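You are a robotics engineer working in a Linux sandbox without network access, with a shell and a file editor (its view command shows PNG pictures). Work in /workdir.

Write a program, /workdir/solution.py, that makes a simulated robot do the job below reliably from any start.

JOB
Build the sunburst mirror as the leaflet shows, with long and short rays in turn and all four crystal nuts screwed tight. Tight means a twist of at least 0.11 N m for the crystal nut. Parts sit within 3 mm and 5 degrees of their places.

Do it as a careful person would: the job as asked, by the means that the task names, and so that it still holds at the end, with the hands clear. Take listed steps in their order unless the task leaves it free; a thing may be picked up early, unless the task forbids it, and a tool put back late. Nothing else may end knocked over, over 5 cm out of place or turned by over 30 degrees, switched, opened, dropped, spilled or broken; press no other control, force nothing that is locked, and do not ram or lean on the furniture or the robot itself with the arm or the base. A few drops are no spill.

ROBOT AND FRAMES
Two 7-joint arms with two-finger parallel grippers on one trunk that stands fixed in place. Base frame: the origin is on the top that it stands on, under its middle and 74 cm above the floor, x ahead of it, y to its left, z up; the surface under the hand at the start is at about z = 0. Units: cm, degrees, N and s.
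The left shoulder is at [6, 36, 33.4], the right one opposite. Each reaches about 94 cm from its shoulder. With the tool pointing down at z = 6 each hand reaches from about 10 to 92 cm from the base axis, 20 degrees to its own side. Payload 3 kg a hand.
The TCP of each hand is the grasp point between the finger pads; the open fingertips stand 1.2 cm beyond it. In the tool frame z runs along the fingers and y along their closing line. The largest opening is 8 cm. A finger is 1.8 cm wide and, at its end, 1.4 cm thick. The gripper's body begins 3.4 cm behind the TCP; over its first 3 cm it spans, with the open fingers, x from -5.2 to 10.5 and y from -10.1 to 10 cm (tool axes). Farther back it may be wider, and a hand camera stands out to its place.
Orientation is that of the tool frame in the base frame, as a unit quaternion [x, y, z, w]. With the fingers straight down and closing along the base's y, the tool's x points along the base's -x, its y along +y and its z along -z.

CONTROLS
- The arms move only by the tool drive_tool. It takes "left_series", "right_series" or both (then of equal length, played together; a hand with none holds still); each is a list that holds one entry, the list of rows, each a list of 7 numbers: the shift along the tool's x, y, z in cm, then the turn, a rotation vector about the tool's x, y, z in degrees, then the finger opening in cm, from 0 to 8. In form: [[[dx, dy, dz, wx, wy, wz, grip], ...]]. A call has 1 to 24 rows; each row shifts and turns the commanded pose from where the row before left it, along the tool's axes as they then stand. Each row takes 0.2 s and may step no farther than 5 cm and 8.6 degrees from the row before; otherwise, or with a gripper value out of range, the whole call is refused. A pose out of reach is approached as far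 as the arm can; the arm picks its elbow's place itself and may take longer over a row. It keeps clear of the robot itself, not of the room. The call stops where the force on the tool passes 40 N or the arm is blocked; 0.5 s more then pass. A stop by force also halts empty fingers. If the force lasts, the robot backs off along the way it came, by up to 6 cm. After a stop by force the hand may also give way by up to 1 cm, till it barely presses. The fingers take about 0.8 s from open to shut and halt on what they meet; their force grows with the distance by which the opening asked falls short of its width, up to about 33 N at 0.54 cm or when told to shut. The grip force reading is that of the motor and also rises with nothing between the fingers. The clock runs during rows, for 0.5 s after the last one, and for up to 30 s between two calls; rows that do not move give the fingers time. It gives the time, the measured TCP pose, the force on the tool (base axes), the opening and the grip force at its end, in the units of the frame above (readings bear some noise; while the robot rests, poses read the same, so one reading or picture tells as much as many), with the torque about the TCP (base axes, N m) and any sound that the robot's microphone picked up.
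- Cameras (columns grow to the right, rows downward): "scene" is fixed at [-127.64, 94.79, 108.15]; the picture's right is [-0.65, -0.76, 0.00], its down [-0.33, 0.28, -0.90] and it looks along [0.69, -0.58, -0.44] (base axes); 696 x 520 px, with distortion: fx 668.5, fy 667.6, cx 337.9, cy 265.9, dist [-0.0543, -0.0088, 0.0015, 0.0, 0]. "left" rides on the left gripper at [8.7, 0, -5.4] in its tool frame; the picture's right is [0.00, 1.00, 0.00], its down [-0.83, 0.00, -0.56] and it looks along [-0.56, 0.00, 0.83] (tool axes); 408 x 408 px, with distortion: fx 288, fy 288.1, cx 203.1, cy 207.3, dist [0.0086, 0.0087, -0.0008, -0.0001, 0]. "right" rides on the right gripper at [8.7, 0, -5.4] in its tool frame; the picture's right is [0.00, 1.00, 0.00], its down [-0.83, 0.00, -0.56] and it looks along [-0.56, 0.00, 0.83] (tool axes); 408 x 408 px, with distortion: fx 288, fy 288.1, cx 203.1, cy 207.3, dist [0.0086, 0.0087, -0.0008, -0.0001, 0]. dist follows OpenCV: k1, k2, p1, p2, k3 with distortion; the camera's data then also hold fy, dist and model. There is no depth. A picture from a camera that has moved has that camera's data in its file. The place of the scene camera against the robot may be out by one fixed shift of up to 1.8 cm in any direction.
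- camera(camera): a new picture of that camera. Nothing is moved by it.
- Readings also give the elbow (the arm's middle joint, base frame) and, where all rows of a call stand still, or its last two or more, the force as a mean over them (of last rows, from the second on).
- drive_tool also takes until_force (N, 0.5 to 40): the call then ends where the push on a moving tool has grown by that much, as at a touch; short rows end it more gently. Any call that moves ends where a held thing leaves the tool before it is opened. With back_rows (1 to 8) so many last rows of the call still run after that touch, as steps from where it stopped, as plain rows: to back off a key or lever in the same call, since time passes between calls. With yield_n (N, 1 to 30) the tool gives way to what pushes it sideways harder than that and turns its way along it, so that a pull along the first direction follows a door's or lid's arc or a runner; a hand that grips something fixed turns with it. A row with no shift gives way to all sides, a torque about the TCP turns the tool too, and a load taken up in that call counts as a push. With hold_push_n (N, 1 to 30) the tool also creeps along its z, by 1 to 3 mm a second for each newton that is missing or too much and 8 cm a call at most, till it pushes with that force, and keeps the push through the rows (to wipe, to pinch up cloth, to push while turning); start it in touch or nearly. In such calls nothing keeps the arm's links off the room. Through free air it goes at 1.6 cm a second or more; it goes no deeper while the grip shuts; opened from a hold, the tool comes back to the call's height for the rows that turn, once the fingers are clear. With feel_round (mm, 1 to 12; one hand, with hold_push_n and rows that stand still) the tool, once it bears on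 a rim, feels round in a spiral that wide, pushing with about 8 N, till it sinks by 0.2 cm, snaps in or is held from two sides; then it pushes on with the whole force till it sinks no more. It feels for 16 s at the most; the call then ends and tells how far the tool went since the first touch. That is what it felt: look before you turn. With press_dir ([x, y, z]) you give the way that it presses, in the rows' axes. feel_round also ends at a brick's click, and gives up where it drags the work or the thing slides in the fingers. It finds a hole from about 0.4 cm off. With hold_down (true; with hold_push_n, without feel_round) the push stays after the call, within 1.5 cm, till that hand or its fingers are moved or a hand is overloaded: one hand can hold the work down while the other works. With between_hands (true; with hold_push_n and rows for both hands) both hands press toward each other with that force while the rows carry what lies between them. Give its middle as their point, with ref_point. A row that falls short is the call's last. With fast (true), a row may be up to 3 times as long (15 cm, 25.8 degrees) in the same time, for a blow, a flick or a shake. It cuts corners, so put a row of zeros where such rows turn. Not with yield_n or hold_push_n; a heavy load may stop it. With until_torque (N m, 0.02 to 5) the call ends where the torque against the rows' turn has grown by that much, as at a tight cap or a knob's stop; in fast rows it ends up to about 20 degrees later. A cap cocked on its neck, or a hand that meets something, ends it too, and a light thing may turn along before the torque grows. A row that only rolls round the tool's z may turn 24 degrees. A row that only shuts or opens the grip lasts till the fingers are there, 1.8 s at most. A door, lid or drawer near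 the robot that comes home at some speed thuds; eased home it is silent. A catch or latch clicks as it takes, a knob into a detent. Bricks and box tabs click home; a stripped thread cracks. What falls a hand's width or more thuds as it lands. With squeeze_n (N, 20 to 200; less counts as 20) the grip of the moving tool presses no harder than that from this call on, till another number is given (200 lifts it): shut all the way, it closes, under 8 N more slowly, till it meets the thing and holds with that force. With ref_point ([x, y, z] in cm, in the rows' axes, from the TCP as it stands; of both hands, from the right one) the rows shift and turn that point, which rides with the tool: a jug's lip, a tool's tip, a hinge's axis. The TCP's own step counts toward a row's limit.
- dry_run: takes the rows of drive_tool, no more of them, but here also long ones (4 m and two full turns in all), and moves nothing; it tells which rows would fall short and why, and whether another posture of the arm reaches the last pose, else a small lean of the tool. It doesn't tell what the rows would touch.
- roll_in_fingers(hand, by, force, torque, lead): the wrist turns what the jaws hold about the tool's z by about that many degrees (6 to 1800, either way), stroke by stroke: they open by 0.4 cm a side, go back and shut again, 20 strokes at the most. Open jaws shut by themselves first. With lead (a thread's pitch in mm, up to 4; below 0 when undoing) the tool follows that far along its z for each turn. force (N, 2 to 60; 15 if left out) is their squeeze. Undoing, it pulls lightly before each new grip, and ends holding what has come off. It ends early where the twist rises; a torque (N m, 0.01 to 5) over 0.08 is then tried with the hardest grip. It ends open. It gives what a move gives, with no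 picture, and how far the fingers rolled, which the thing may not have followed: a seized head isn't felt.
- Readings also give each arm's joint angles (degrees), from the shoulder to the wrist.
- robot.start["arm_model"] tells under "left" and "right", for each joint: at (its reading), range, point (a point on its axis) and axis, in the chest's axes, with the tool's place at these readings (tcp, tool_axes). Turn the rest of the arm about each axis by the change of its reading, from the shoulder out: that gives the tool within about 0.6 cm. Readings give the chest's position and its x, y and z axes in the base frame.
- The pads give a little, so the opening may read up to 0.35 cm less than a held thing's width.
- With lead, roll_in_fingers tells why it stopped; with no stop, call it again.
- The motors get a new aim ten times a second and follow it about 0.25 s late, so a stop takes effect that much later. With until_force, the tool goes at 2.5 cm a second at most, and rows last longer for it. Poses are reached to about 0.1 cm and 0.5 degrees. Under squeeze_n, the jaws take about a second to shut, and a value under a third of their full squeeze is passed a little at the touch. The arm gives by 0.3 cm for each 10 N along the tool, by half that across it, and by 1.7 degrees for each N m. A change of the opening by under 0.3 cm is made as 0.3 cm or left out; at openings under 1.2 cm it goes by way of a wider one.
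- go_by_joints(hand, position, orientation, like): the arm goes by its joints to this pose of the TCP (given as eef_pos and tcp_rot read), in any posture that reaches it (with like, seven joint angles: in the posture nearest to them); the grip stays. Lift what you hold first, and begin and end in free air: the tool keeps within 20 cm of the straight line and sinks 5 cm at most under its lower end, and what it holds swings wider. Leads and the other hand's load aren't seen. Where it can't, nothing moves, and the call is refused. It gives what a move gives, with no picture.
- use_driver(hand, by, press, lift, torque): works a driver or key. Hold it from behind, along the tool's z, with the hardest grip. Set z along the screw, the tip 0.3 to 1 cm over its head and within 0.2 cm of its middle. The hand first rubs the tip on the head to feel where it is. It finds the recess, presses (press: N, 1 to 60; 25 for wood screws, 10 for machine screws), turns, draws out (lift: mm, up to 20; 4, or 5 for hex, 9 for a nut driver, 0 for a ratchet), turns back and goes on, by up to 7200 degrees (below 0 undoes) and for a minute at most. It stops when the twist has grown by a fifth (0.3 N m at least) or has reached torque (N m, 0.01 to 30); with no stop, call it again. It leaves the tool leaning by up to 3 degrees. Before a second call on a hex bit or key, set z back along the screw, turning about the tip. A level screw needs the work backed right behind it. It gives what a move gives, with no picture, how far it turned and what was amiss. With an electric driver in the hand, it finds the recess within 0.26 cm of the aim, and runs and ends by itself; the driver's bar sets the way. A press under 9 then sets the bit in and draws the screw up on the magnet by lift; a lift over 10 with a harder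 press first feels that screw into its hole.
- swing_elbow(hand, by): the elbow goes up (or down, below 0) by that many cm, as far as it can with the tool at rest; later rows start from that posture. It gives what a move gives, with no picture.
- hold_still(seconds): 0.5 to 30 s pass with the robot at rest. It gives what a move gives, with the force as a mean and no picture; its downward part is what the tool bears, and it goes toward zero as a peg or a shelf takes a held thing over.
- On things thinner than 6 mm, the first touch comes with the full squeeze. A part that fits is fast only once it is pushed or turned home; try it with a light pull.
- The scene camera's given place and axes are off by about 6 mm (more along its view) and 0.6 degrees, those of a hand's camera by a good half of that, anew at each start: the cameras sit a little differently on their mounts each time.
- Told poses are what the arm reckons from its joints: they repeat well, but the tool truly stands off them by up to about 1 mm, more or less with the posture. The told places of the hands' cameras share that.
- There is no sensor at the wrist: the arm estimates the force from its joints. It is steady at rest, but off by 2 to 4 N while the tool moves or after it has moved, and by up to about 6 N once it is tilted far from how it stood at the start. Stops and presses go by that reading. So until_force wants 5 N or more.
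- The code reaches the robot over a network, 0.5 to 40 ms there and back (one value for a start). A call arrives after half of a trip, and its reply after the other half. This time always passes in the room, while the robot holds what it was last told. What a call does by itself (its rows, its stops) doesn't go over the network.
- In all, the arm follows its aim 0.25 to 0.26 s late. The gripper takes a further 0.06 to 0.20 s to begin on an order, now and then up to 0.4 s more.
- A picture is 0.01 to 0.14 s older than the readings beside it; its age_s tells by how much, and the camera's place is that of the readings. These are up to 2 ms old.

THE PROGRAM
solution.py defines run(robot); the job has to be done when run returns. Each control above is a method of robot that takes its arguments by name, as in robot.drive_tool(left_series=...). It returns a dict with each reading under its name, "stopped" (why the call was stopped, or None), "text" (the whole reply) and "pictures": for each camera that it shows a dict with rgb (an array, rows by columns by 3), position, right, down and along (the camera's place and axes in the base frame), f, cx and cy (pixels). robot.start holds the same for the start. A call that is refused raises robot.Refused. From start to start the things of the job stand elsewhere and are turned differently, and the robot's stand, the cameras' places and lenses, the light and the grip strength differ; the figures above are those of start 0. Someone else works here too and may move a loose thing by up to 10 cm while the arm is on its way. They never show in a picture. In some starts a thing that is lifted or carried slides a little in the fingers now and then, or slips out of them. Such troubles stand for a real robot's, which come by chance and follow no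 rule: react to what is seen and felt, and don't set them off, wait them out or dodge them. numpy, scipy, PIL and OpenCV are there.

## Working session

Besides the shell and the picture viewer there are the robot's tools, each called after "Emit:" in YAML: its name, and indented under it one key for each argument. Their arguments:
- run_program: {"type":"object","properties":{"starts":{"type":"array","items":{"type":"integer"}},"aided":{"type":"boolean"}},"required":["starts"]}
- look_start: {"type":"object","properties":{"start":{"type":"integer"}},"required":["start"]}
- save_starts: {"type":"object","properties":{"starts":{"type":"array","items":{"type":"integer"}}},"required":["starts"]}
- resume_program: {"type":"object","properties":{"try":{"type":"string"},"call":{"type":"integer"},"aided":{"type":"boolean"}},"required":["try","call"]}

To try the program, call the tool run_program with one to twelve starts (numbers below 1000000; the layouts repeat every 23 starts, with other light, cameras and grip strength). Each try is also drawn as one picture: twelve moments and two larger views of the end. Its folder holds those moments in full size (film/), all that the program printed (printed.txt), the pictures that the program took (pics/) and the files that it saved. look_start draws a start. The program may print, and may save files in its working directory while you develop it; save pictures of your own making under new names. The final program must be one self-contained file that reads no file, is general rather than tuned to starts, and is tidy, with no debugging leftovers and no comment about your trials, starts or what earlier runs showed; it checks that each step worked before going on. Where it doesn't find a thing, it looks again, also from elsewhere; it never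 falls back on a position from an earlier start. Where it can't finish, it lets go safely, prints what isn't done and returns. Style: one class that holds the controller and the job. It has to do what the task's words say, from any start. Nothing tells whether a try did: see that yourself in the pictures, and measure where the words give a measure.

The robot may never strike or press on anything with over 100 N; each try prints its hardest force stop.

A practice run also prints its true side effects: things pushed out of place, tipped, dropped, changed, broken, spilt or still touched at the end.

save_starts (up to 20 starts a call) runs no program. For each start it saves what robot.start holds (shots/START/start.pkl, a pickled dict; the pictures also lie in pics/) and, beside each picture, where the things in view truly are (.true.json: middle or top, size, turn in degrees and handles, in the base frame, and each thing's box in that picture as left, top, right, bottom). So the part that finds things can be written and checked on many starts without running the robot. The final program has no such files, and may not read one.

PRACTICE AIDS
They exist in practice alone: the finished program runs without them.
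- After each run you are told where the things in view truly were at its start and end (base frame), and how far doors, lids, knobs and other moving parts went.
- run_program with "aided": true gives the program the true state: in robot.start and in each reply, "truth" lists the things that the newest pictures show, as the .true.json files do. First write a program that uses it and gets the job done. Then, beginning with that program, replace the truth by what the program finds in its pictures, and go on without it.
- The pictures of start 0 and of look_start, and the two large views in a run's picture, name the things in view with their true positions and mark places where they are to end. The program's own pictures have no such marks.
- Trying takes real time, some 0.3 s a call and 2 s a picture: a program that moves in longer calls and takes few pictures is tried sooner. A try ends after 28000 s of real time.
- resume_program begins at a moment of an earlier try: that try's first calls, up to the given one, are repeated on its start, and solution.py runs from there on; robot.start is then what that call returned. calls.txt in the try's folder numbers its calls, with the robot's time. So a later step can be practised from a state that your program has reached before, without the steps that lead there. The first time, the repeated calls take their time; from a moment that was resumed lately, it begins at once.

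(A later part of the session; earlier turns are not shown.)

```bash
cd /workdir && sed -n 1,420p src/f_job.py
```

```text
# ------------------------------------------------------------------- the job

APPROACH_OPENING = {"long ray": 2.4, "short ray": 2.4, "mirror": 1.4, "bezel": 1.5, "nut": 3.4, "lying nut": 3.2,
                    "disc": 2.0}
HELD_WIDTHS = {"long ray": [(0.97, 1.63)], "short ray": [(0.97, 1.63)], "mirror": [(0.05, 0.68)],
               "bezel": [(0.07, 0.73)], "nut": [(1.72, 2.3)], "lying nut": [(1.8, 2.28), (2.9, 3.3)]}
SEAT_SLACK = {"long ray": 0.35, "short ray": 0.35, "mirror": 0.35, "bezel": 0.3, "nut": 0.09}
SURVEY = [(36, bearing, 31, 27) for bearing in (-80, -48, -16, 16, 48, 78)] + [
    (52, bearing, 34, 15) for bearing in (70, 42, 14, -14, -42, -68)]
WORK_ROOM, WORK_RADIUS = 18.5, (41.5, 58.0)
HOVER = 6.0
CRAMPED, NO_GRASP = 75.0, 300.0    # the costs of a part that can hardly be gripped, and not at all
HUB_CLEARANCE = pose(x=0.12)    # a ray passes the hub's edge this far out
RAY_GRIP = 3.05    # how far from its hole a ray is held
NUT_GRIP = 2.9    # height of the TCP above a nut's foot
LOOSE_TURNS = 5    # these leave a nut just above the bezel, which one tight nut alone would tip up
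TWIST = 0.16    # N m; the nuts count as tight from 0.11


def opening_for(kind, grasp):
    """How far the fingers open for a grasp. A lying nut is wider from end to end."""
    return APPROACH_OPENING[kind] + 1.2 * abs(grasp[0, 1]) * (kind == "lying nut")


def carry_height(kind):
    """How high a part is carried: clear of a ray that someone has moved, but a nut lower, as it topples in a fall."""
    return 1.0 if kind.endswith("nut") else RAY_TOP + 0.35


def leaning(kind, spot, pitch, roll=0):
    """A grasp with the hand leaning, and its fingers as low as if it stood upright."""
    lean = pose(pitch=pitch, roll=roll)
    return raised(spot, -1.2 - carry(lean, hand_points(APPROACH_OPENING[kind])[:18])[:, 2].min()) @ lean


RIGHTING_LEAN, RIGHTED_LEAN, LAYING_LEAN = 50, -28, -10
RIGHTING_GRASP = leaning("lying nut", pose(z=1.4), RIGHTING_LEAN)


def plan_righting(nut):
    """Restate a lying nut's grip, so that the hand leans the other way to put it down.

    That stands the nut up; one whose cone pointed upward is laid flat first.
    """
    crystal = carry(nut.grip, [0, 0, NUT_FLAT]) * [1, 0, 1]
    if nut.tip > 20:
        lean = max(LAYING_LEAN, RIGHTING_LEAN - nut.tip)
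        nut.grip = pose(*crystal, pitch=-lean) @ pose(z=-NUT_FLAT - 0.1)
        nut.tip -= RIGHTING_LEAN - lean
    else:
        lean = max(RIGHTED_LEAN, RIGHTING_LEAN - 100 - nut.tip)
        nut.grip = pose(*crystal, pitch=-lean) @ pose(z=-NUT_MIDDLE, yaw=22.5)
        nut.kind, nut.tip = "nut", 0


@functools.cache
def grasps(kind):
    """Ways to hold a part, as (cost, the hand's pose in the part's frame)."""
    leans, specials = [(pitch, 0) for pitch in (0, 12, 22, 32, -12)], []
    if kind in GEM_AT:
        spots = [(0, pose(RAY_GRIP, 0, 1.5)), (50, pose(1.5, 0, 1.5)), (60, pose(0, 0, 1.5))]
        leans += [(pitch, roll) for pitch in (0, 12, 22, 32) for roll in (-7, 7, -13, 13)]
    elif kind == "nut":
        spots = [(0, pose(z=NUT_GRIP, yaw=22.5 + angle)) for angle in range(0, 360, 45)]
        leans += [(-21, 0), (-28, 0), (42, 0)]
        specials = [(15 - pitch, leaning(kind, pose(yaw=angle) @ pose(-0.7, 0, NUT_GRIP), pitch))
                    for angle in range(0, 360, 15) for pitch in (-28, -34)]
    elif kind == "lying nut":
        spots = [(20 + abs(wrap(angle, 90)), pose(yaw=angle) @ pose(0, 0.6 * np.sin(np.radians(angle)), 1.4))
                 for angle in range(0, 360, 30)]
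        leans += [(-24, 0)]
        specials = [(0, RIGHTING_GRASP)]
    else:
        radius, z, angles = {"mirror": ((RIM_INNER + RIM_OUTER) / 2, 1.85, range(0, 360, 30)),
                             "bezel": ((WALL_INNER + WALL_OUTER) / 2, 2.0, np.add(STUD_ANGLES, 45))}[kind]
        spots = [(0, pose(yaw=angle) @ pose(radius, 0, z, side)) for angle in angles for side in (90, -90)]
    return specials + [(cost + abs(pitch) + 2.5 * abs(roll), leaning(kind, spot, pitch, roll))
                       for (cost, spot), (pitch, roll) in itertools.product(spots, leans)]


def holds_well(part):
    """Whether a part sits in the hand so that it can be put in."""
    hand = np.linalg.inv(part.grip)
    return (not part.stray and tilt_of(hand) < (4 if part.kind == "nut" else 15)
            and (part.kind not in GEM_AT or hand[0, 3] > RAY_GRIP - 0.7))


def hugging(start, path, heights, points, least):
    """A path on which points of the hand keep close to the table, and rise only where there is something to clear."""
    swept = np.array([carry(place, points) for place in path])
    levels = np.array([place[2, 3] for place in path])
    needs = levels + (np.maximum(heights[map_cells(swept)] + 0.5, least) - swept[..., 2]).max(1)
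    needs[[0, -1]] = np.maximum(needs, levels)[[0, -1]]
    apart = abs(np.subtract.outer(range(len(path)), range(len(path))))
    low = [raised(place, lift) for place, lift in zip(path, (needs - 0.5 * (apart - 3).clip(0)).max(1) - levels)]
    return straight(start, low[0]) + low[1:] + straight(low[-1], path[-1])


def seats(kind):
    """Where parts of a kind belong, as poses in the disc's frame."""
    if kind in GEM_AT:
        first = 0 if kind == "long ray" else 30
        return [pose(yaw=angle) @ pose(PIN_CIRCLE, 0, PLATE_TOP) for angle in range(first, 360, 60)]
    if kind == "mirror":
        return [pose(z=HUB_TOP, yaw=angle) for angle in range(0, 360, 15)]
    if kind == "bezel":
        return [pose(z=HUB_TOP + FLANGE_TOP, yaw=angle) for angle in range(0, 360, 90)]
    return [raised(stud_at(angle), HUB_TOP + FLANGE_TOP + BEZEL_FLOOR) for angle in STUD_ANGLES]


class SunburstBuilder:
    """Drives the robot through the job and keeps track of where the parts are."""

    def __init__(self, robot):
        self.robot = robot
        self.reading = robot.start
        self.arms = {side: arm_model(robot.start, side) for side in ("left", "right")}
        self.side = "right"         # the working arm
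        self.opening = 8.0          # what its fingers were last told
        self.mount = np.eye(4)      # its camera's true pose against the told one
        self.tone = None            # the table's colour in that camera
        self.ground = None          # heights of all that is no part of the kit
        self.overlooked = []        # kinds that the survey found too few of, so that it may have mapped one
        self.disc = None
        self.spot = None            # where the disc is to stand for the work
        self.loose = []             # parts on the table
        self.fitted = []            # parts on the disc; .seat is their pose in its frame
        self.held = None            # the part in the hand; .grip is its pose in the hand's frame
        self.missed = []            # poses that the arm set out for in vain
        self.mirages = []           # finds that did not stand a closer look

    # -------------------------------------------------------------- moving

    @property
    def arm(self):
        return self.arms[self.side]

    @property
    def hand(self):
        tool = pose(*self.reading[self.side + "_eef_pos"])
        tool[:3, :3] = Rotation.from_quat(self.reading[self.side + "_tcp_rot"]).as_matrix()
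        return tool @ HAND_TO_TOOL

    @property
    def joints(self):
        return self.reading[self.side + "_joint angles"]

    @property
    def contorted(self):
        """Whether the elbow has swung far to the side, or the wrist has flipped over."""
        return abs(self.joints[2]) > 45 or abs(self.joints[4]) > FLIPPED

    @property
    def width(self):
        return self.reading[self.side + "_width"]

    @property
    def slipped(self):
        """Whether the fingers have closed on the place of the part that they held."""
        return self.held is not None and self.width < 0.4 * self.held.width

    def call(self, control, **arguments):
        self.reading = getattr(self.robot, control)(**arguments)

    def drive(self, path, stride=4.5, rests=1, **options):
        """Run along a path of close poses. False if the move was stopped or fell far short."""
        stops = [self.hand]
        for behind, place, ahead in zip(stops + path, path, path[1:] + [None]):
            if (ahead is None or not is_near(stops[-1], ahead, stride, 8.4)
                    or np.linalg.norm((behind - 2 * place + ahead)[:3, 3]) > 0.8):
                stops.append(place)
        stops += stops[-1:] * rests
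        for first in range(0, len(stops) - 1, 24):
            self.call("drive_tool", **self.series(stops[first:first + 25]), **options)
            if self.reading["stopped"] or self.slipped or not is_near(self.hand, stops[first:first + 25][-1], 2.5, 8):
                return False
        return True

    def series(self, stops):
        """The rows that lead the working hand from pose to pose, as an argument of the controls."""
        tools = [place @ HAND_TO_TOOL for place in stops]
        return {self.side + "_series": [[[*map(float, offset(*step)), self.opening] for step in zip(tools, tools[1:])]]}

    def move(self, goal, stride=4.5, **options):
        return self.drive(straight(self.hand, goal, min(1.0, stride / 2)), stride, **options)

    def lower(self, goal, stride=0.4):
        """Move gently to a pose. False if something was touched on the way."""
        return self.move(goal, stride, until_force=7.0)

    def haul(self, goal):
        """Drag a load to a pose, going on after a jolt. False if it is stuck."""
        before = self.hand
        while not self.move(goal, 0.8, until_force=22.0):
            if distance(self.hand, goal) > distance(before, goal) - 0.2:
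                return False
            before = self.hand
        return True

    def set_fingers(self, opening):
        self.opening = float(opening)
        self.drive([self.hand])

    def jump(self, goal):
        """Go by the joints to a pose well above the table, with the elbow upright. False if the robot refuses."""
        joints = solve_joints(self.arm, goal)
        try:
            self.call("go_by_joints", hand=self.side, position=goal[:3, 3].tolist(),
                      orientation=Rotation.from_matrix((goal @ HAND_TO_TOOL)[:3, :3]).as_quat().tolist(),
                      **({} if joints is None else {"like": joints.tolist()}))
        except self.robot.Refused:
            return False
        return True

    def assembly(self):
        for part in self.fitted:
            part.pose = self.disc.pose @ part.seat
        return [self.disc] + self.fitted

    def obstacles(self, left_out=()):
        """The map of all but some parts. Only for a stray part may the fingers reach into others."""
        parts = heights_of(without(self.loose + self.assembly(), *left_out), any(part.stray for part in left_out))
        return np.maximum(grown(self.ground, 0.5), grown(parts, 0.25))

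    def is_clear(self, path, heights, opening, cargo=()):
        """Whether the hand and its cargo touch nothing along a path."""
        points = np.vstack([hand_points(opening), np.reshape(cargo, (-1, 3))])
        swept = np.array([np.vstack([carry(place, points), wrist_points(self.arm, place)]) for place in path])
        below = heights[map_cells(swept)]
        return not ((swept[..., 2] < below + 0.3) & (below > 0)).any() and swept[..., 2].min() >= -0.1

    def is_free(self, path, heights, opening, cargo=()):
        """Whether a path is clear, and within the arm's reach."""
        return self.is_clear(path, heights, opening, cargo) and all(
            solve_joints(self.arm, place) is not None or is_near(place, self.hand, 4, 15)
            for place in path[::-2] + path[:1])

    def cargo(self):
        """Points under the held part; a stray one may hang lower than is known."""
        return carry(self.held.grip, underside(self.held.kind) - [0, 0, 1.0 * self.held.stray]) if self.held else ()

    def reaches(self, path):
        """Whether the robot's own check of its joints and its body lets the arm follow a path."""
        stops = [self.hand] + path[::-(len(path) // 20 + 1)][::-1]
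        return "short" not in self.robot.dry_run(**self.series(stops))["text"]

    def ways(self, goal):
        """Paths to a pose: the lowest and shortest first, then some by way of random stops."""
        start, end = polar(self.arm, self.hand), polar(self.arm, goal)
        wrist = -self.arm.sense * self.joints[6]
        start[3] = wrist + wrap(start[3] - wrist)
        hanging = -(self.cargo() @ self.hand[2, :3]).min() if self.held else 1.8
        bands = [(0, 99), (34, 99), (34, 44)] + [(radius, radius) for radius in (36, 44, 52, 60, 68)]
        for z, (near, far) in itertools.product((0, 4.2, 6.5, 9, 14, 22), bands):
            vias = [np.r_[np.clip(stop[0], near, far), stop[1], max(stop[2], z + hanging), stop[3:]]
                    for stop in (start, end)]
            lifts = [np.r_[stop[:2], via[2:]] for stop, via in zip((start, end), vias)] if z < 9 else vias
            yield swing(self.arm, [start, lifts[0], *vias, lifts[1], end]) or [goal]
        dice = np.random.default_rng(len(self.missed))
        for top in np.linspace(8, 32, 250):
            lifts = [stop + [0, 0, dice.uniform(0, 5), 0, 0, 0] for stop in (start, end)]
            vias = [np.r_[dice.uniform(32, 60), stop[1] + dice.normal(0, 15), hanging + dice.uniform(4.2, top),
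                          stop[3] * dice.uniform() + dice.normal(0, 40), stop[4:] * dice.uniform()]
                    for stop in (start, end)]
            yield swing(self.arm, [start, lifts[0], *vias, lifts[1], end])

    def route(self, goal, *onward):
        """A free way to a pose from which the arm can go on straight to further poses, or None.

        A part is carried close to the table where that can be done.
        """
        heights, cargo, start, low = self.obstacles(), self.cargo(), self.hand, []
        if self.held:
            points, least = np.vstack([hand_points(self.width), cargo]), carry_height(self.held.kind)
            low = [hugging(start, path, heights, points, least) for path in itertools.islice(self.ways(goal), 8)]
            low = sorted((path for path in low if max(place[2, 3] for place in path) < 14),
                         key=lambda path: sum(place[2, 3] for place in path))
        free = (path for path in itertools.chain(low, self.ways(goal))
                if self.is_free([place for place in path[2:] if not is_near(levelled(place), levelled(start), 0.05, 0.5)]
                                or [goal], heights, self.width, cargo))
        return next((path for path in itertools.islice(free, 3) if self.reaches(path + through(goal, *onward))), None)

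    def follow(self, path):
        """Drive along a route. If the arm can't get to its end, it backs off."""
        behind, goal = [self.hand] + path, path[-1]
        if self.drive(path, 2.5 if self.held else 4.5) and (is_near(self.hand, goal, 0.4, 2) or self.move(goal)):
            return True
        if not self.slipped:
            self.missed.append(goal)
            reached = np.argmin([np.linalg.norm(offset(self.hand, place) * [3, 3, 3, 1, 1, 1]) for place in behind])
            self.drive(behind[max(0, reached - 8):reached + 1][::-1])
        return False

    def back_off(self):
        """If the hand all but touches something mapped, ease it away by the shortest way. False if it didn't move."""
        if self.is_clear([self.hand, raised(self.hand, 2)], grown(self.ground, 1.25), self.width):
            return False
        heights, cargo = np.maximum(self.obstacles(), grown(self.ground, 2)), self.cargo()
        shifts = sorted(box(range(-5, 6), range(-5, 6), range(6)), key=np.linalg.norm)
        for goal in (pose(*shift) @ self.hand for shift in shifts):
            if self.is_free([goal, raised(goal, 2)], heights, self.width, cargo):
                return self.lower(goal)
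        return False

    def unwind(self):
        """If the wrist has flipped over, turn it back. False if it didn't move."""
        if abs(self.joints[4]) < FLIPPED:
            return False
        heights, cargo = self.obstacles(), self.cargo()
        clear = (path for path in unwinding_paths(self.arm, np.array(self.joints), self.hand)
                 if self.is_clear(path[3:], heights, self.width, cargo))
        path = next(filter(self.reaches, itertools.islice(clear, 10)), None)
        return path is not None and self.follow(path)

    def travel(self, goal, *onward):
        """Go by a route to a pose. False if the hand doesn't get there."""
        if self.slipped or not self.is_free([goal], self.obstacles(), self.width, self.cargo()):
            return False
        path = self.route(goal, *onward)
        if path is None and self.back_off() | self.unwind():
            path = self.route(goal, *onward)
        return path is not None and not self.slipped and self.follow(path)

    def was_missed(self, goal):
        return any(is_near(goal, other, 1, 5) for other in self.missed)

    def approach(self, options, opening=None):
        """Go to the first goal that can be reached, and return its label; None if there is none.

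        Each option is a label, a goal in free air and the poses that the hand is to take after it.
        """
        if opening is not None and opening != self.opening:
            self.set_fingers(opening)
        self.right_elbow()
        untried = (option for option in options if not self.was_missed(option[1]))
        return next((label for label, *poses in itertools.islice(untried, 10) if self.travel(*poses)), None)

    def rise(self):
        """Lift the empty hand high above the table and set the elbow upright. False if there is no way."""
        bearing = np.clip(polar(self.arm, self.hand)[1], -70, 70)
        for part, (radius, pitch) in itertools.product((1, 0.5, 0), ((45, 20), (38, 20), (50, -28))):
            if (self.travel(from_polar(self.arm, radius, bearing * part, 33, 0, pitch))
                    and (not self.contorted or self.jump(self.hand))):
                return True
        return False

    def swing_round(self, radius, bearing, *rest):
        """From high above the table, go round the arm's base to a polar pose. False if the robot refuses."""
        start = polar(self.arm, self.hand)[1]
        return all(self.jump(from_polar(self.arm, radius, stop, *rest))
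                   for stop in np.linspace(start, bearing, 2 + int(abs(bearing - start) / 90))[1:])

    def right_elbow(self):
        """Undo a sideways swing of the elbow."""
        _, lean, swung, *_ = self.joints
        joints = solve_joints(self.arm, self.hand)
        if abs(swung) > 75:
            if not self.held:
                self.rise()
        elif abs(swung) > 30 and abs(lean) > 15 and joints is not None and (
                abs(joints[6] - self.arm.limits[6].mean()) < np.ptp(self.arm.limits[6]) / 2 - 5):
            self.call("swing_elbow", hand=self.side, by=30.0)

    # -------------------------------------------------------------- looking

    def look(self):
        view = make_view(self.robot.camera(camera=self.side)["pictures"][self.side], self.hand, self.width)
        set_mount(view, self.mount)
        classify(view, table_tone([view]) if self.tone is None else self.tone)
        return view

    def spot_disc(self, views):
        """The views that show the bare disc whole where it was last seen, each with the disc's pose."""
        fits = [(view, fit_rough(view, "disc", place, height_spread=1.0))
                for view in views for place in find_round(view, "disc")
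                if (presence(view, new_part("disc", place)) or 0) > 0.35]
        sightings = [(view, levelled(fit.pose)) for view, fit in fits if fit.quality > 0.65]
        return [(view, place) for view, place in sightings if distance(place, sightings[-1][1]) < 1.5]

    def choose_arm(self):
        """Find the disc from above. The arm nearest to it works, and the other is parked high up."""
        for self.side in self.arms:
            self.move(raised(self.hand, max(0, 32 - self.hand[2, 3])))
        for self.side in self.arms:
            self.jump(from_polar(self.arm, 34, 0, 45, 0, 25))
        for bearing, self.side in itertools.product((0, 25, 50), ("right", "left")):
            if bearing:
                self.jump(from_polar(self.arm, 34, self.arm.sense * bearing, 45, 0, 25))
            sightings = self.spot_disc([self.look()])
            if bearing:
                self.jump(from_polar(self.arm, 34, 0, 45, 0, 25))
            if sightings:
                worker, self.side = sorted(self.arms, key=lambda side: distance(self.arms[side].base, sightings[0][1]))
                self.jump(from_polar(self.arm, 32, 0, 62, 0, 25))
                self.side = worker
                return
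        raise RuntimeError("the backing disc was not found")

    def sweep(self, twist=0.0):
        """Pictures of the whole table from above."""
        views = []
        self.set_fingers(8)
        for radius, bearing, z, pitch in SURVEY:
            if self.swing_round(radius, self.arm.sense * bearing, z, twist * (abs(bearing) < 60), pitch):
                self.call("hold_still", seconds=0.5)
                views.append(self.look())
        self.swing_round(36, polar(self.arm, self.hand)[1], 31, 0, 27)
        return views

    def survey(self):
        """Find the disc and the loose parts, and map all else."""
        views = self.sweep()
        self.tone = table_tone(views)
        for view in views:
            classify(view, self.tone)
        sightings = self.spot_disc(views)
        if not sightings:
            raise RuntimeError("the backing disc was not found")
        seen_in = [view for view, _ in sightings]
```

```bash
cd /workdir && sed -n 420,820p src/f_job.py
```

```text
        seen_in = [view for view, _ in sightings]
        fit = calibrate(seen_in, sightings[0][1], self.mount)
        self.mount = fit.mount
        for view in views:
            set_mount(view, self.mount)
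        self.disc = new_part("disc", orient_bare_disc(seen_in, levelled(fit.pose)))
        self.take_stock(views)
        if not self.all_known():
            views += self.sweep(40)
            self.take_stock(views)
        self.overlooked = list(filter(self.missing, KIT))
        self.ground = with_robot(carve_heights(views, self.loose + self.assembly()),
                                 self.arm, *without(self.arms.values(), self.arm))

    def missing(self, kind):
        return KIT[kind] - sum(part.kind.endswith(kind) for part in self.loose + self.fitted + [self.held] if part)

    def all_known(self):
        return not any(map(self.missing, KIT))

    def mapped(self, part):
        """1 for a find on something mapped. A nut's look-alikes are taller, and so seem to lie a little aside."""
        room = room_around(self.ground > 0)[map_cells(footprint(part).mean(0))]
        return ramp(room, 2.0 if part.kind.endswith("nut") else CELL, 0)

    def doubt(self, part):
        """Below 0 for a find that can be trusted. Look-alikes lie far from the kit at first, and are mapped later."""
        if self.ground is None:
            foreign = max(0, distance(part.pose, self.disc.pose) - 55) / 60
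        else:
            foreign = self.mapped(part) * (0.3 if part.kind in self.overlooked else 1) + 0.2 * self.strikes(part)
        perched = np.linalg.norm((footprint(part) - self.disc.pose[:3, 3])[:, :2], axis=1).min() < PLATE_RADIUS - 0.8
        return foreign + perched + (1.45 if part.kind == "nut" else 1.62) - part.quality - part.score

    def strikes(self, part):
        """How often a part was seen in the same place in vain."""
        return sum(other.kind == part.kind and distance(other.pose, part.pose) < 1.5 for other in self.mirages)

    def take_stock(self, views):
        """Forget the loose parts that pictures show to be gone, and find the ones that are missing."""
        everything = self.loose + self.assembly()
        for part in [part for part in self.loose if not part.stray]:
            scores = [presence(view, part, without(everything, part)) for view in views]
            if max((score for score in scores if score is not None), default=1) < 0.4:
                self.loose = without(self.loose, part)
        for kind in filter(self.missing, KIT):
            found = sorted(find_parts(views, kind, self.loose + self.assembly()), key=self.doubt)
            for part in [part for part in found if self.doubt(part) < 0][:self.missing(kind)]:
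                self.loose.append(part)
                if self.ground is not None:
                    self.ground[(grown(heights_of([part]), 2) > 0) & (self.ground < 5)] = 0

    def take_strays(self, views, place):
        """Find missing parts that have fallen over, or onto others, around a spot."""
        for kind in KIT:
            for _ in range(self.missing(kind)):
                points = [point for point in find_landmarks(views, kind, place, self.loose + self.fitted)
                          if not self.ground[map_cells(point)]]
                found = [stray_at(views, kind, point) for point in points[:3 if kind in GEM_AT else 10]]
                for part in found:
                    part.quality -= 0.08 * min(self.strikes(part), 3) + 0.2 * self.mapped(part) * (kind == "nut")
                self.loose += [part for part in sorted(found, key=lambda part: -part.quality)[:1] if part.quality > 0.6]

    def look_down_on(self, place, height, turn=0.0):
        """A view of a spot from above, or with a turn from its side, or None if the hand can't get there."""
        radius, bearing = polar(self.arm, place)[:2]
        bearing -= 9 * turn / max(radius, 30)
        heights = self.obstacles()
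        goals = (from_polar(self.arm, radius + beyond, bearing, height, turn, pitch)
                 for beyond, pitch in itertools.product((5, -1, 11, -7, 17), (25, 10, 35)))
        if not self.approach((True, goal) for goal in goals if self.is_free([goal], heights, 8)):
            return None
        self.set_fingers(8)
        return self.look()

    def turn_to(self, place):
        """If a spot lies far round the arm's base, go there high up, which spares the elbow, and look around."""
        bearing = np.clip(polar(self.arm, place)[1], -78, 78)
        if (abs(bearing - polar(self.arm, self.hand)[1]) > 40 or self.contorted) and self.rise():
            self.set_fingers(8)
            self.swing_round(36, bearing, 31, 0, 27)
            self.call("hold_still", seconds=0.5)
            self.take_stock([self.look()])

    def search_around(self, place):
        """Look for missing parts around a spot. True if none is missing any more."""
        views, disc_known = [], distance(place, self.disc.pose) > WORK_ROOM
        for height, turn in ((22, 0), (22, 40), (22, -40)):
            view = self.look_down_on(place, height, turn)
            if view is not None:
                views.append(view)
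                disc_known |= self.track_disc(view)
                self.take_stock([view])
                if self.all_known():
                    return True
        if not disc_known:
            self.find_disc()
        if views:
            self.take_strays(views, place)
        return self.all_known()

    def search(self, place):
        """Look around a spot, and then all over the table, for parts that are not where they were thought to be."""
        if self.search_around(place):
            return
        self.find_disc()
        for twist in (0, 40, -40):
            if not self.all_known() and self.rise():
                self.take_stock(self.sweep(twist))
            if self.all_known() or self.search_around(place if twist else self.disc.pose):
                return
        raise RuntimeError(f"a {next(filter(self.missing, KIT))} was not found")

    def track(self, view, part):
        """Measure a loose part that should be close to its known pose. False if it isn't there."""
        if part.stray:
            turns = itertools.product((0, -18, 18) if part.kind == "lying nut" else [0], {part.tip, 0})
            fits = [fit_stray([view], part.kind, part.pose @ pose(0, 0, NUT_FLAT, *turn) @ pose(z=-NUT_FLAT))
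                    for turn in turns]
        else:
            starts = find_rays(view, part.kind) if part.kind in GEM_AT else find_round(view, part.kind)
            starts = [pose(*start[:3, 3], yaw_of(start if part.kind in GEM_AT else part.pose))
                      for start in starts if distance(start, part.pose) < 1.5]
            fits = [fit_rough(view, part.kind, start) for start in starts + [part.pose]]
        fit = max(fits, key=lambda fit: fit.quality)
        if fit.quality < (0.6 if part.stray else 0.7):
            return False
        period, yaw = TURN_PERIOD.get(part.kind, 360), yaw_of(part.pose)
        take_pose(part, fit.pose if part.stray else pose(*fit.pose[:2, 3], 0, yaw + wrap(yaw_of(fit.pose) - yaw, period)))
        if part.kind in GEM_AT:
            part.rolled = roll_of(view, part)
            part.stray |= part.rolled != 0
        return True

    def in_front(self, *kinds):
        """Bodies of the held part and of the fitted ones of some kinds."""
        if self.held:
            self.held.pose = self.hand @ self.held.grip
        return placed_solids([part for part in self.assembly() if part.kind in kinds] + [self.held] * bool(self.held))

    def track_disc(self, view):
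        """Measure the disc where it should be. False if it isn't there or can't be seen."""
        studs = placed_solids([self.disc])[2:]
        riders = [("stud", [stud_at(angle) for angle in STUD_ANGLES], self.in_front("mirror", "nut"))]
        if any(part and part.kind == "mirror" for part in self.fitted + [self.held]):
            riders += [(kind, [part.seat for part in self.fitted if part.kind == kind],
                        self.in_front("mirror", "bezel", "nut") + studs) for kind in GEM_AT]
        fit = first_good(fit_edges([view], "disc", levelled(self.disc.pose) @ pose(*shift), (0.3, 0.3, 0.06, 0.1, 0.1, 1.0),
                                   (7, 4, 3, 2, 2), self.in_front(*KIT) + studs, riders)
                         for shift in [(0, 0), *ring(0.4, 0, 6)])
        if fit.quality < 0.6 or fit.quality * fit.count < 24:
            return False
        self.disc.pose = fit.pose
        return True

    def find_disc(self):
        """Look for the disc around its last known place."""
        known = self.disc.pose
        for height, turn in ((22, 0), (30, 30), (30, -30), (38, 0)):
            view = self.look_down_on(known, height, turn)
            for place in find_round(view, "disc") if view else []:
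                self.disc.pose = orient_disc(view, pose(*place[:2, 3], 0, yaw_of(known)), self.fitted)
                if self.track_disc(view):
                    return self.take_stock([view])
                self.disc.pose = known
        raise RuntimeError("the backing disc was lost from sight")

    def calibrate_close(self):
        """Calibrate the camera on the bare disc, from all sides that the arm can reach."""
        views, bearing = [], polar(self.arm, self.disc.pose)[1]
        for yaw, z in ((0, 18), (-70, 9), (0, 6), (70, 9), (150, 7)):
            side = pose(*self.disc.pose[:2, 3], 0, bearing + self.arm.sense * yaw)
            goals = [side @ pose(ahead + z * np.tan(np.radians(pitch)), 0, z, 0, pitch) for ahead in (0, 4, 8)
                     for pitch in ((28, 35) if z > 10 else (0, 12, 24))]
            heights = self.obstacles()
            if self.approach(((True, goal) for goal in goals if self.is_free([goal], heights, 8)), 8):
                views.append(self.look())
        fit = calibrate(views, self.disc.pose, self.mount) if len(views) > 1 else None
        if fit is None or fit.quality < 0.85:
            return False
        self.mount, self.disc.pose = fit.mount, levelled(fit.pose)
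        return True

    # -------------------------------------------------------------- handling

    def free_grasps(self, part, heights):
        """Ways to hold a part that nothing hinders, the handiest first, as (cost, the hand's pose in its frame).

        For a stray part it has to do if the fingers get near enough to feel their way down. With a ray that lies low,
        both still have to reach its sides.
        """
        wrist, lies_low = polar(self.arm, self.hand)[3], part.kind in GEM_AT and footprint(part)[:, 2].mean() < 0.45
        options = [(cost + 40 * short + 0.05 * abs(polar(self.arm, part.pose @ grasp)[3] - wrist / 3), short, grasp)
                   for cost, grasp in grasps(part.kind) for short in ((0, 0.5, 1.0, 1.6) if part.stray else [0])
                   if not (lies_low and short + 3.8 * abs(grasp[2, 1]) > 1.05)]
        for cost, short, grasp in sorted(options, key=lambda option: option[0]):
            path = [part.pose @ grasp @ pose(z=height) for height in np.linspace(short, HOVER, 6)]
            if (not short or tilt_of(grasp) < 25) and self.is_free(path, heights, opening_for(part.kind, grasp)):
                yield cost, grasp

    def grasp_cost(self, kind, place, heights):
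        return next(self.free_grasps(new_part(kind, place), heights), (NO_GRASP,))[0]

    def recognise(self, part):
        """Measure the loose part below the hand. False if it has moved and has to be approached anew."""
        before, view = part.pose, self.look()
        if not self.track(view, part):
            self.dismiss(part)
            return False
        return is_near(before, part.pose, 1.5, 25)

    def relocate(self, part):
        self.loose = without(self.loose, part)
        self.search(part.pose)

    def dismiss(self, part):
        """Look anew for a part that was not as it seemed."""
        self.mirages.append(part)
        self.relocate(part)

    def pick(self, part):
        """Take a loose part and lift it. False if it isn't in the hand."""
        self.turn_to(part.pose)
        if not any(part is other for other in self.loose):
            if not self.all_known():
                self.search(part.pose)
            return False
        if part.kind == "lying nut" and self.effort(part) > CRAMPED and self.free_up(part):
            return False
        options = ((grasp, part.pose @ grasp @ pose(z=HOVER), part.pose @ grasp)
                   for _, grasp in self.free_grasps(part, self.obstacles([part])))
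        grasp = self.approach(options, APPROACH_OPENING[part.kind])
        if grasp is None and not self.free_up(part):
            if self.strikes(part) > 1:
                raise RuntimeError(f"a {part.kind} lies where it can't be reached")
            self.dismiss(part)
        if grasp is None or not self.recognise(part) or part.rolled and self.roll_over(part):
            return False
        if part.kind == "nut" and tilt_of(grasp) > 4:    # short of room to turn the hand, let the fingers turn the nut
            part.pose, grasp = pose(*part.pose[:3, 3], yaw_of(self.hand) - 22.5), pose(yaw=22.5 - yaw_of(grasp)) @ grasp
        goal = part.pose @ grasp
        if not self.is_clear([goal @ pose(z=1.6), goal @ pose(z=HOVER)], self.ground, self.opening):
            return False
        if not self.close_on(part, grasp):
            self.missed += [goal @ pose(z=HOVER)] * part.stray
            self.move(goal @ pose(z=HOVER))
            self.dismiss(part)
            return False
        self.loose = without(self.loose, part)
        self.held, part.width, part.opening = part, self.width, opening_for(part.kind, grasp)
        part.grip = np.linalg.solve(self.hand, part.pose)
        if part.kind in GEM_AT:
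            pitch = Rotation.from_matrix(grasp[:3, :3]).as_euler("ZYX", degrees=True)[1]
            part.grip = pose(*part.grip[:3, 3] * [1, 0, 1], pitch=-pitch)
        elif grasp is RIGHTING_GRASP:
            plan_righting(part)
        else:
            part.grip[:3, :3], part.grip[1, 3] = grasp[:3, :3].T, np.linalg.inv(grasp)[1, 3]
        self.move(self.hand @ pose(z=(3 if part.stray else carry_height(part.kind)) / goal[2, 2]), 1.2)
        return self.still_held()

    def close_on(self, part, grasp):
        """Go down to a part and shut the fingers. If they find no such part there, they open again.

        A stray nut is tried higher up if the fingers have caught something beside it too.
        """
        goal, opening = part.pose @ grasp, opening_for(part.kind, grasp)
        self.opening = opening
        if not self.move(goal @ pose(z=3.4 if part.stray else 2.2)):
            return False
        if not self.lower(goal):
            if not part.stray or not is_near(self.hand, goal, 1.2, 5):
                return False
            self.move(raised(self.hand, 0.1))
        while True:
            self.set_fingers(0)
            caught = self.width
            if any(least < caught < most for least, most in HELD_WIDTHS[part.kind]):
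                return True
            self.set_fingers(opening)
            if not (part.stray and caught > 2 and self.hand[2, 3] < goal[2, 3] + 1.2 and self.move(raised(self.hand, 0.35))):
                return False

    def roll_over(self, ray):
        """Roll a ray that lies the wrong way up by a quarter turn. False if there is no room.

        The inner edge of a fingertip presses on the ray's top close to one side, and follows it round as it tips.
        """
        pivot = levelled(ray.pose) @ pose(2.0, ray.rolled * (0.65 - self.opening / 2), 1.2)
        arc = [pivot @ pose(*carry(pose(roll=-ray.rolled * angle), [0, -ray.rolled * 0.3, 1.3]))
               for angle in range(0, 90, 5)]
        if (ray.pose[2, 3] > 0.4 or not self.is_free([raised(arc[0], 3)] + arc, self.obstacles([ray]), self.opening + 1)
                or not self.approach([(True, raised(arc[0], 2), arc[0], arc[-1])])):
            return False
        self.move(raised(arc[0], 0.5))
        self.lower(raised(arc[0], -0.3), 0.1)
        pressed = self.hand[2, 3] - arc[0][2, 3] - 0.16
        self.drive([raised(place, pressed) for place in arc], 0.15)
        self.move(raised(self.hand, HOVER - 1))
        self.relocate(ray)
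        return True

    def still_held(self):
        """Whether the part is still between the fingers. If not, it is looked for."""
        if not self.slipped:
            return True
        self.held, place = None, self.hand @ self.held.grip
        self.move(raised(self.hand, 4), 2.0)
        self.search(place)
        return False

    def keep_out(self):
        """The cells of the map that the disc needs: its way to the work spot and the room around that."""
        points, start = map_points()[..., :2], self.disc.pose[:2, 3]
        way = self.spot[:2, 3] - start
        along = np.clip((points - start) @ way / max(way @ way, 1e-6), 0, 1)
        reach = WORK_ROOM if self.fitted else PLATE_RADIUS + 2.5
        return ((np.linalg.norm(points - start - along[..., None] * way, axis=-1) < reach)
                | (np.linalg.norm(points - self.spot[:2, 3], axis=-1) < WORK_ROOM))

    def parking_places(self, shun):
        """Free poses on the table for the held part from which it is easy to take again, the nearest first."""
        part, heights, here = self.held, self.obstacles(), self.hand
        room, roomy = room_around((heights > 0) | self.keep_out() | shun), grown(heights, 3.0 if part.rolled else 0.75)
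        beneath = levelled(np.linalg.inv(levelled(np.linalg.inv(part.grip))))
        hemmed, options = np.maximum(12 - room_around(self.ground > 5), 0), []
        ahead = -yaw_of(beneath) if part.kind == "lying nut" else 0
        for radius, bearing, turn in itertools.product(range(34, 70, 2), range(-100, 101, 2), range(-50, 51, 25)):
            hand = from_polar(self.arm, radius, bearing, 0, ahead + turn)
            options.append((distance(hand, here) + 0.5 * distance(hand, self.spot) + 0.05 * abs(turn)
                            + 2 * hemmed[map_cells(hand[:3, 3])], hand))
        offered = [part.pose]
        for _, hand in sorted(options, key=lambda option: option[0]):
            place = hand @ beneath
            goal = place @ np.linalg.inv(part.grip)
            if (room[map_cells(carry(place, underside(part.kind)))].min() > 2.0
                    and all(distance(place, other) > 4 for other in offered)
                    and self.is_free([goal, raised(goal, HOVER)], roomy, part.opening) and is_handy(self.arm, goal)
                    and self.grasp_cost(part.kind, place, roomy) < 10):
                offered.append(place)
                yield place

    def park(self, shun=False):
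        """Put the held part down on a free spot of the table. If something is felt there, it goes elsewhere."""
        part, hover = self.held, carry_height(self.held.kind)
        place = self.approach((place, *(raised(place, height) @ np.linalg.inv(part.grip) for height in (hover, 0, 9)))
                              for place in self.parking_places(shun))
        if not self.still_held():
            return
        if place is None:
            self.set_down()
            return self.search(self.hand)
        measured = not part.rolled and abs(part.tip) < 20 and self.measure_held(self.look())
        goal = raised(place, -0.03) @ np.linalg.inv(part.grip)
        if measured:
            self.move(raised(goal, hover))
        self.lower(goal, 0.25)
        if not self.still_held():
            return
        part.pose = place
        if measured and not part.stray and self.hand[2, 3] > goal[2, 3] + 0.5:
            self.move(raised(self.hand, 1), 1.2)
            return self.park(shun | (grown(heights_of([part]), 6) > 0))
        part.stray = part.rolled != 0 or part.kind == "lying nut"
        self.loose.append(part)
        self.release()

    def set_down(self):
        """Lower the held part right where it is until it touches, and let go."""
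        self.lower(raised(self.hand, -self.hand[2, 3]))
        self.release()

    def release(self):
        part, self.held = self.held, None
        self.set_fingers(part.opening)
        self.move(raised(self.hand, HOVER - 1), 2.5)

    def measure_held(self, view):
        """Measure how the part sits in the fingers, where it may have slid. False if it can't be made out."""
        part = self.held
        guesses = [(0, 0.06, 1), (0, 0.3, 1), (0, 0.1, 6), (0.4, 0.3, 3), (-0.4, 0.3, 3)]
        if part.kind.endswith("nut"):
            guesses = [(shift, 0.04, 0.5) for shift in (0, 0.3, -0.3)]
        fit = first_good(fit_edges([view], part.kind, view.hand @ pose(x=shift) @ part.grip, (0.3, 0.3, slid, tipped, tipped, 2),
                                   (10, 6, 4, 2.5, 2)) for shift, slid, tipped in guesses)
        if fit.quality < 0.6:
            return False
        part.grip = np.linalg.solve(view.hand, fit.pose)
        return True

    def free_up(self, part, *waiting):
        """For a part that can't be gripped, move a neighbour away or draw the part out. False if neither helps."""
        neighbours = [other for other in without(self.loose, part) if runs_into(footprint(part), other, 3)]
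        if self.effort(part) >= NO_GRASP and any(self.free_grasps(part, self.obstacles([part] + neighbours))):
            if self.clear_away(neighbours, footprint(part), part, *waiting):
                return True
        if part.kind not in (*GEM_AT, "lying nut"):
            return False
        plans = sorted(itertools.islice(self.drags(part), 10), key=lambda plan: len(plan[3]))
        for touch, shift, swept, blockers in plans[:3] if waiting else plans:
            if self.clear_away(blockers, swept, part, *waiting) if blockers else self.draw_out(part, touch, shift):
```

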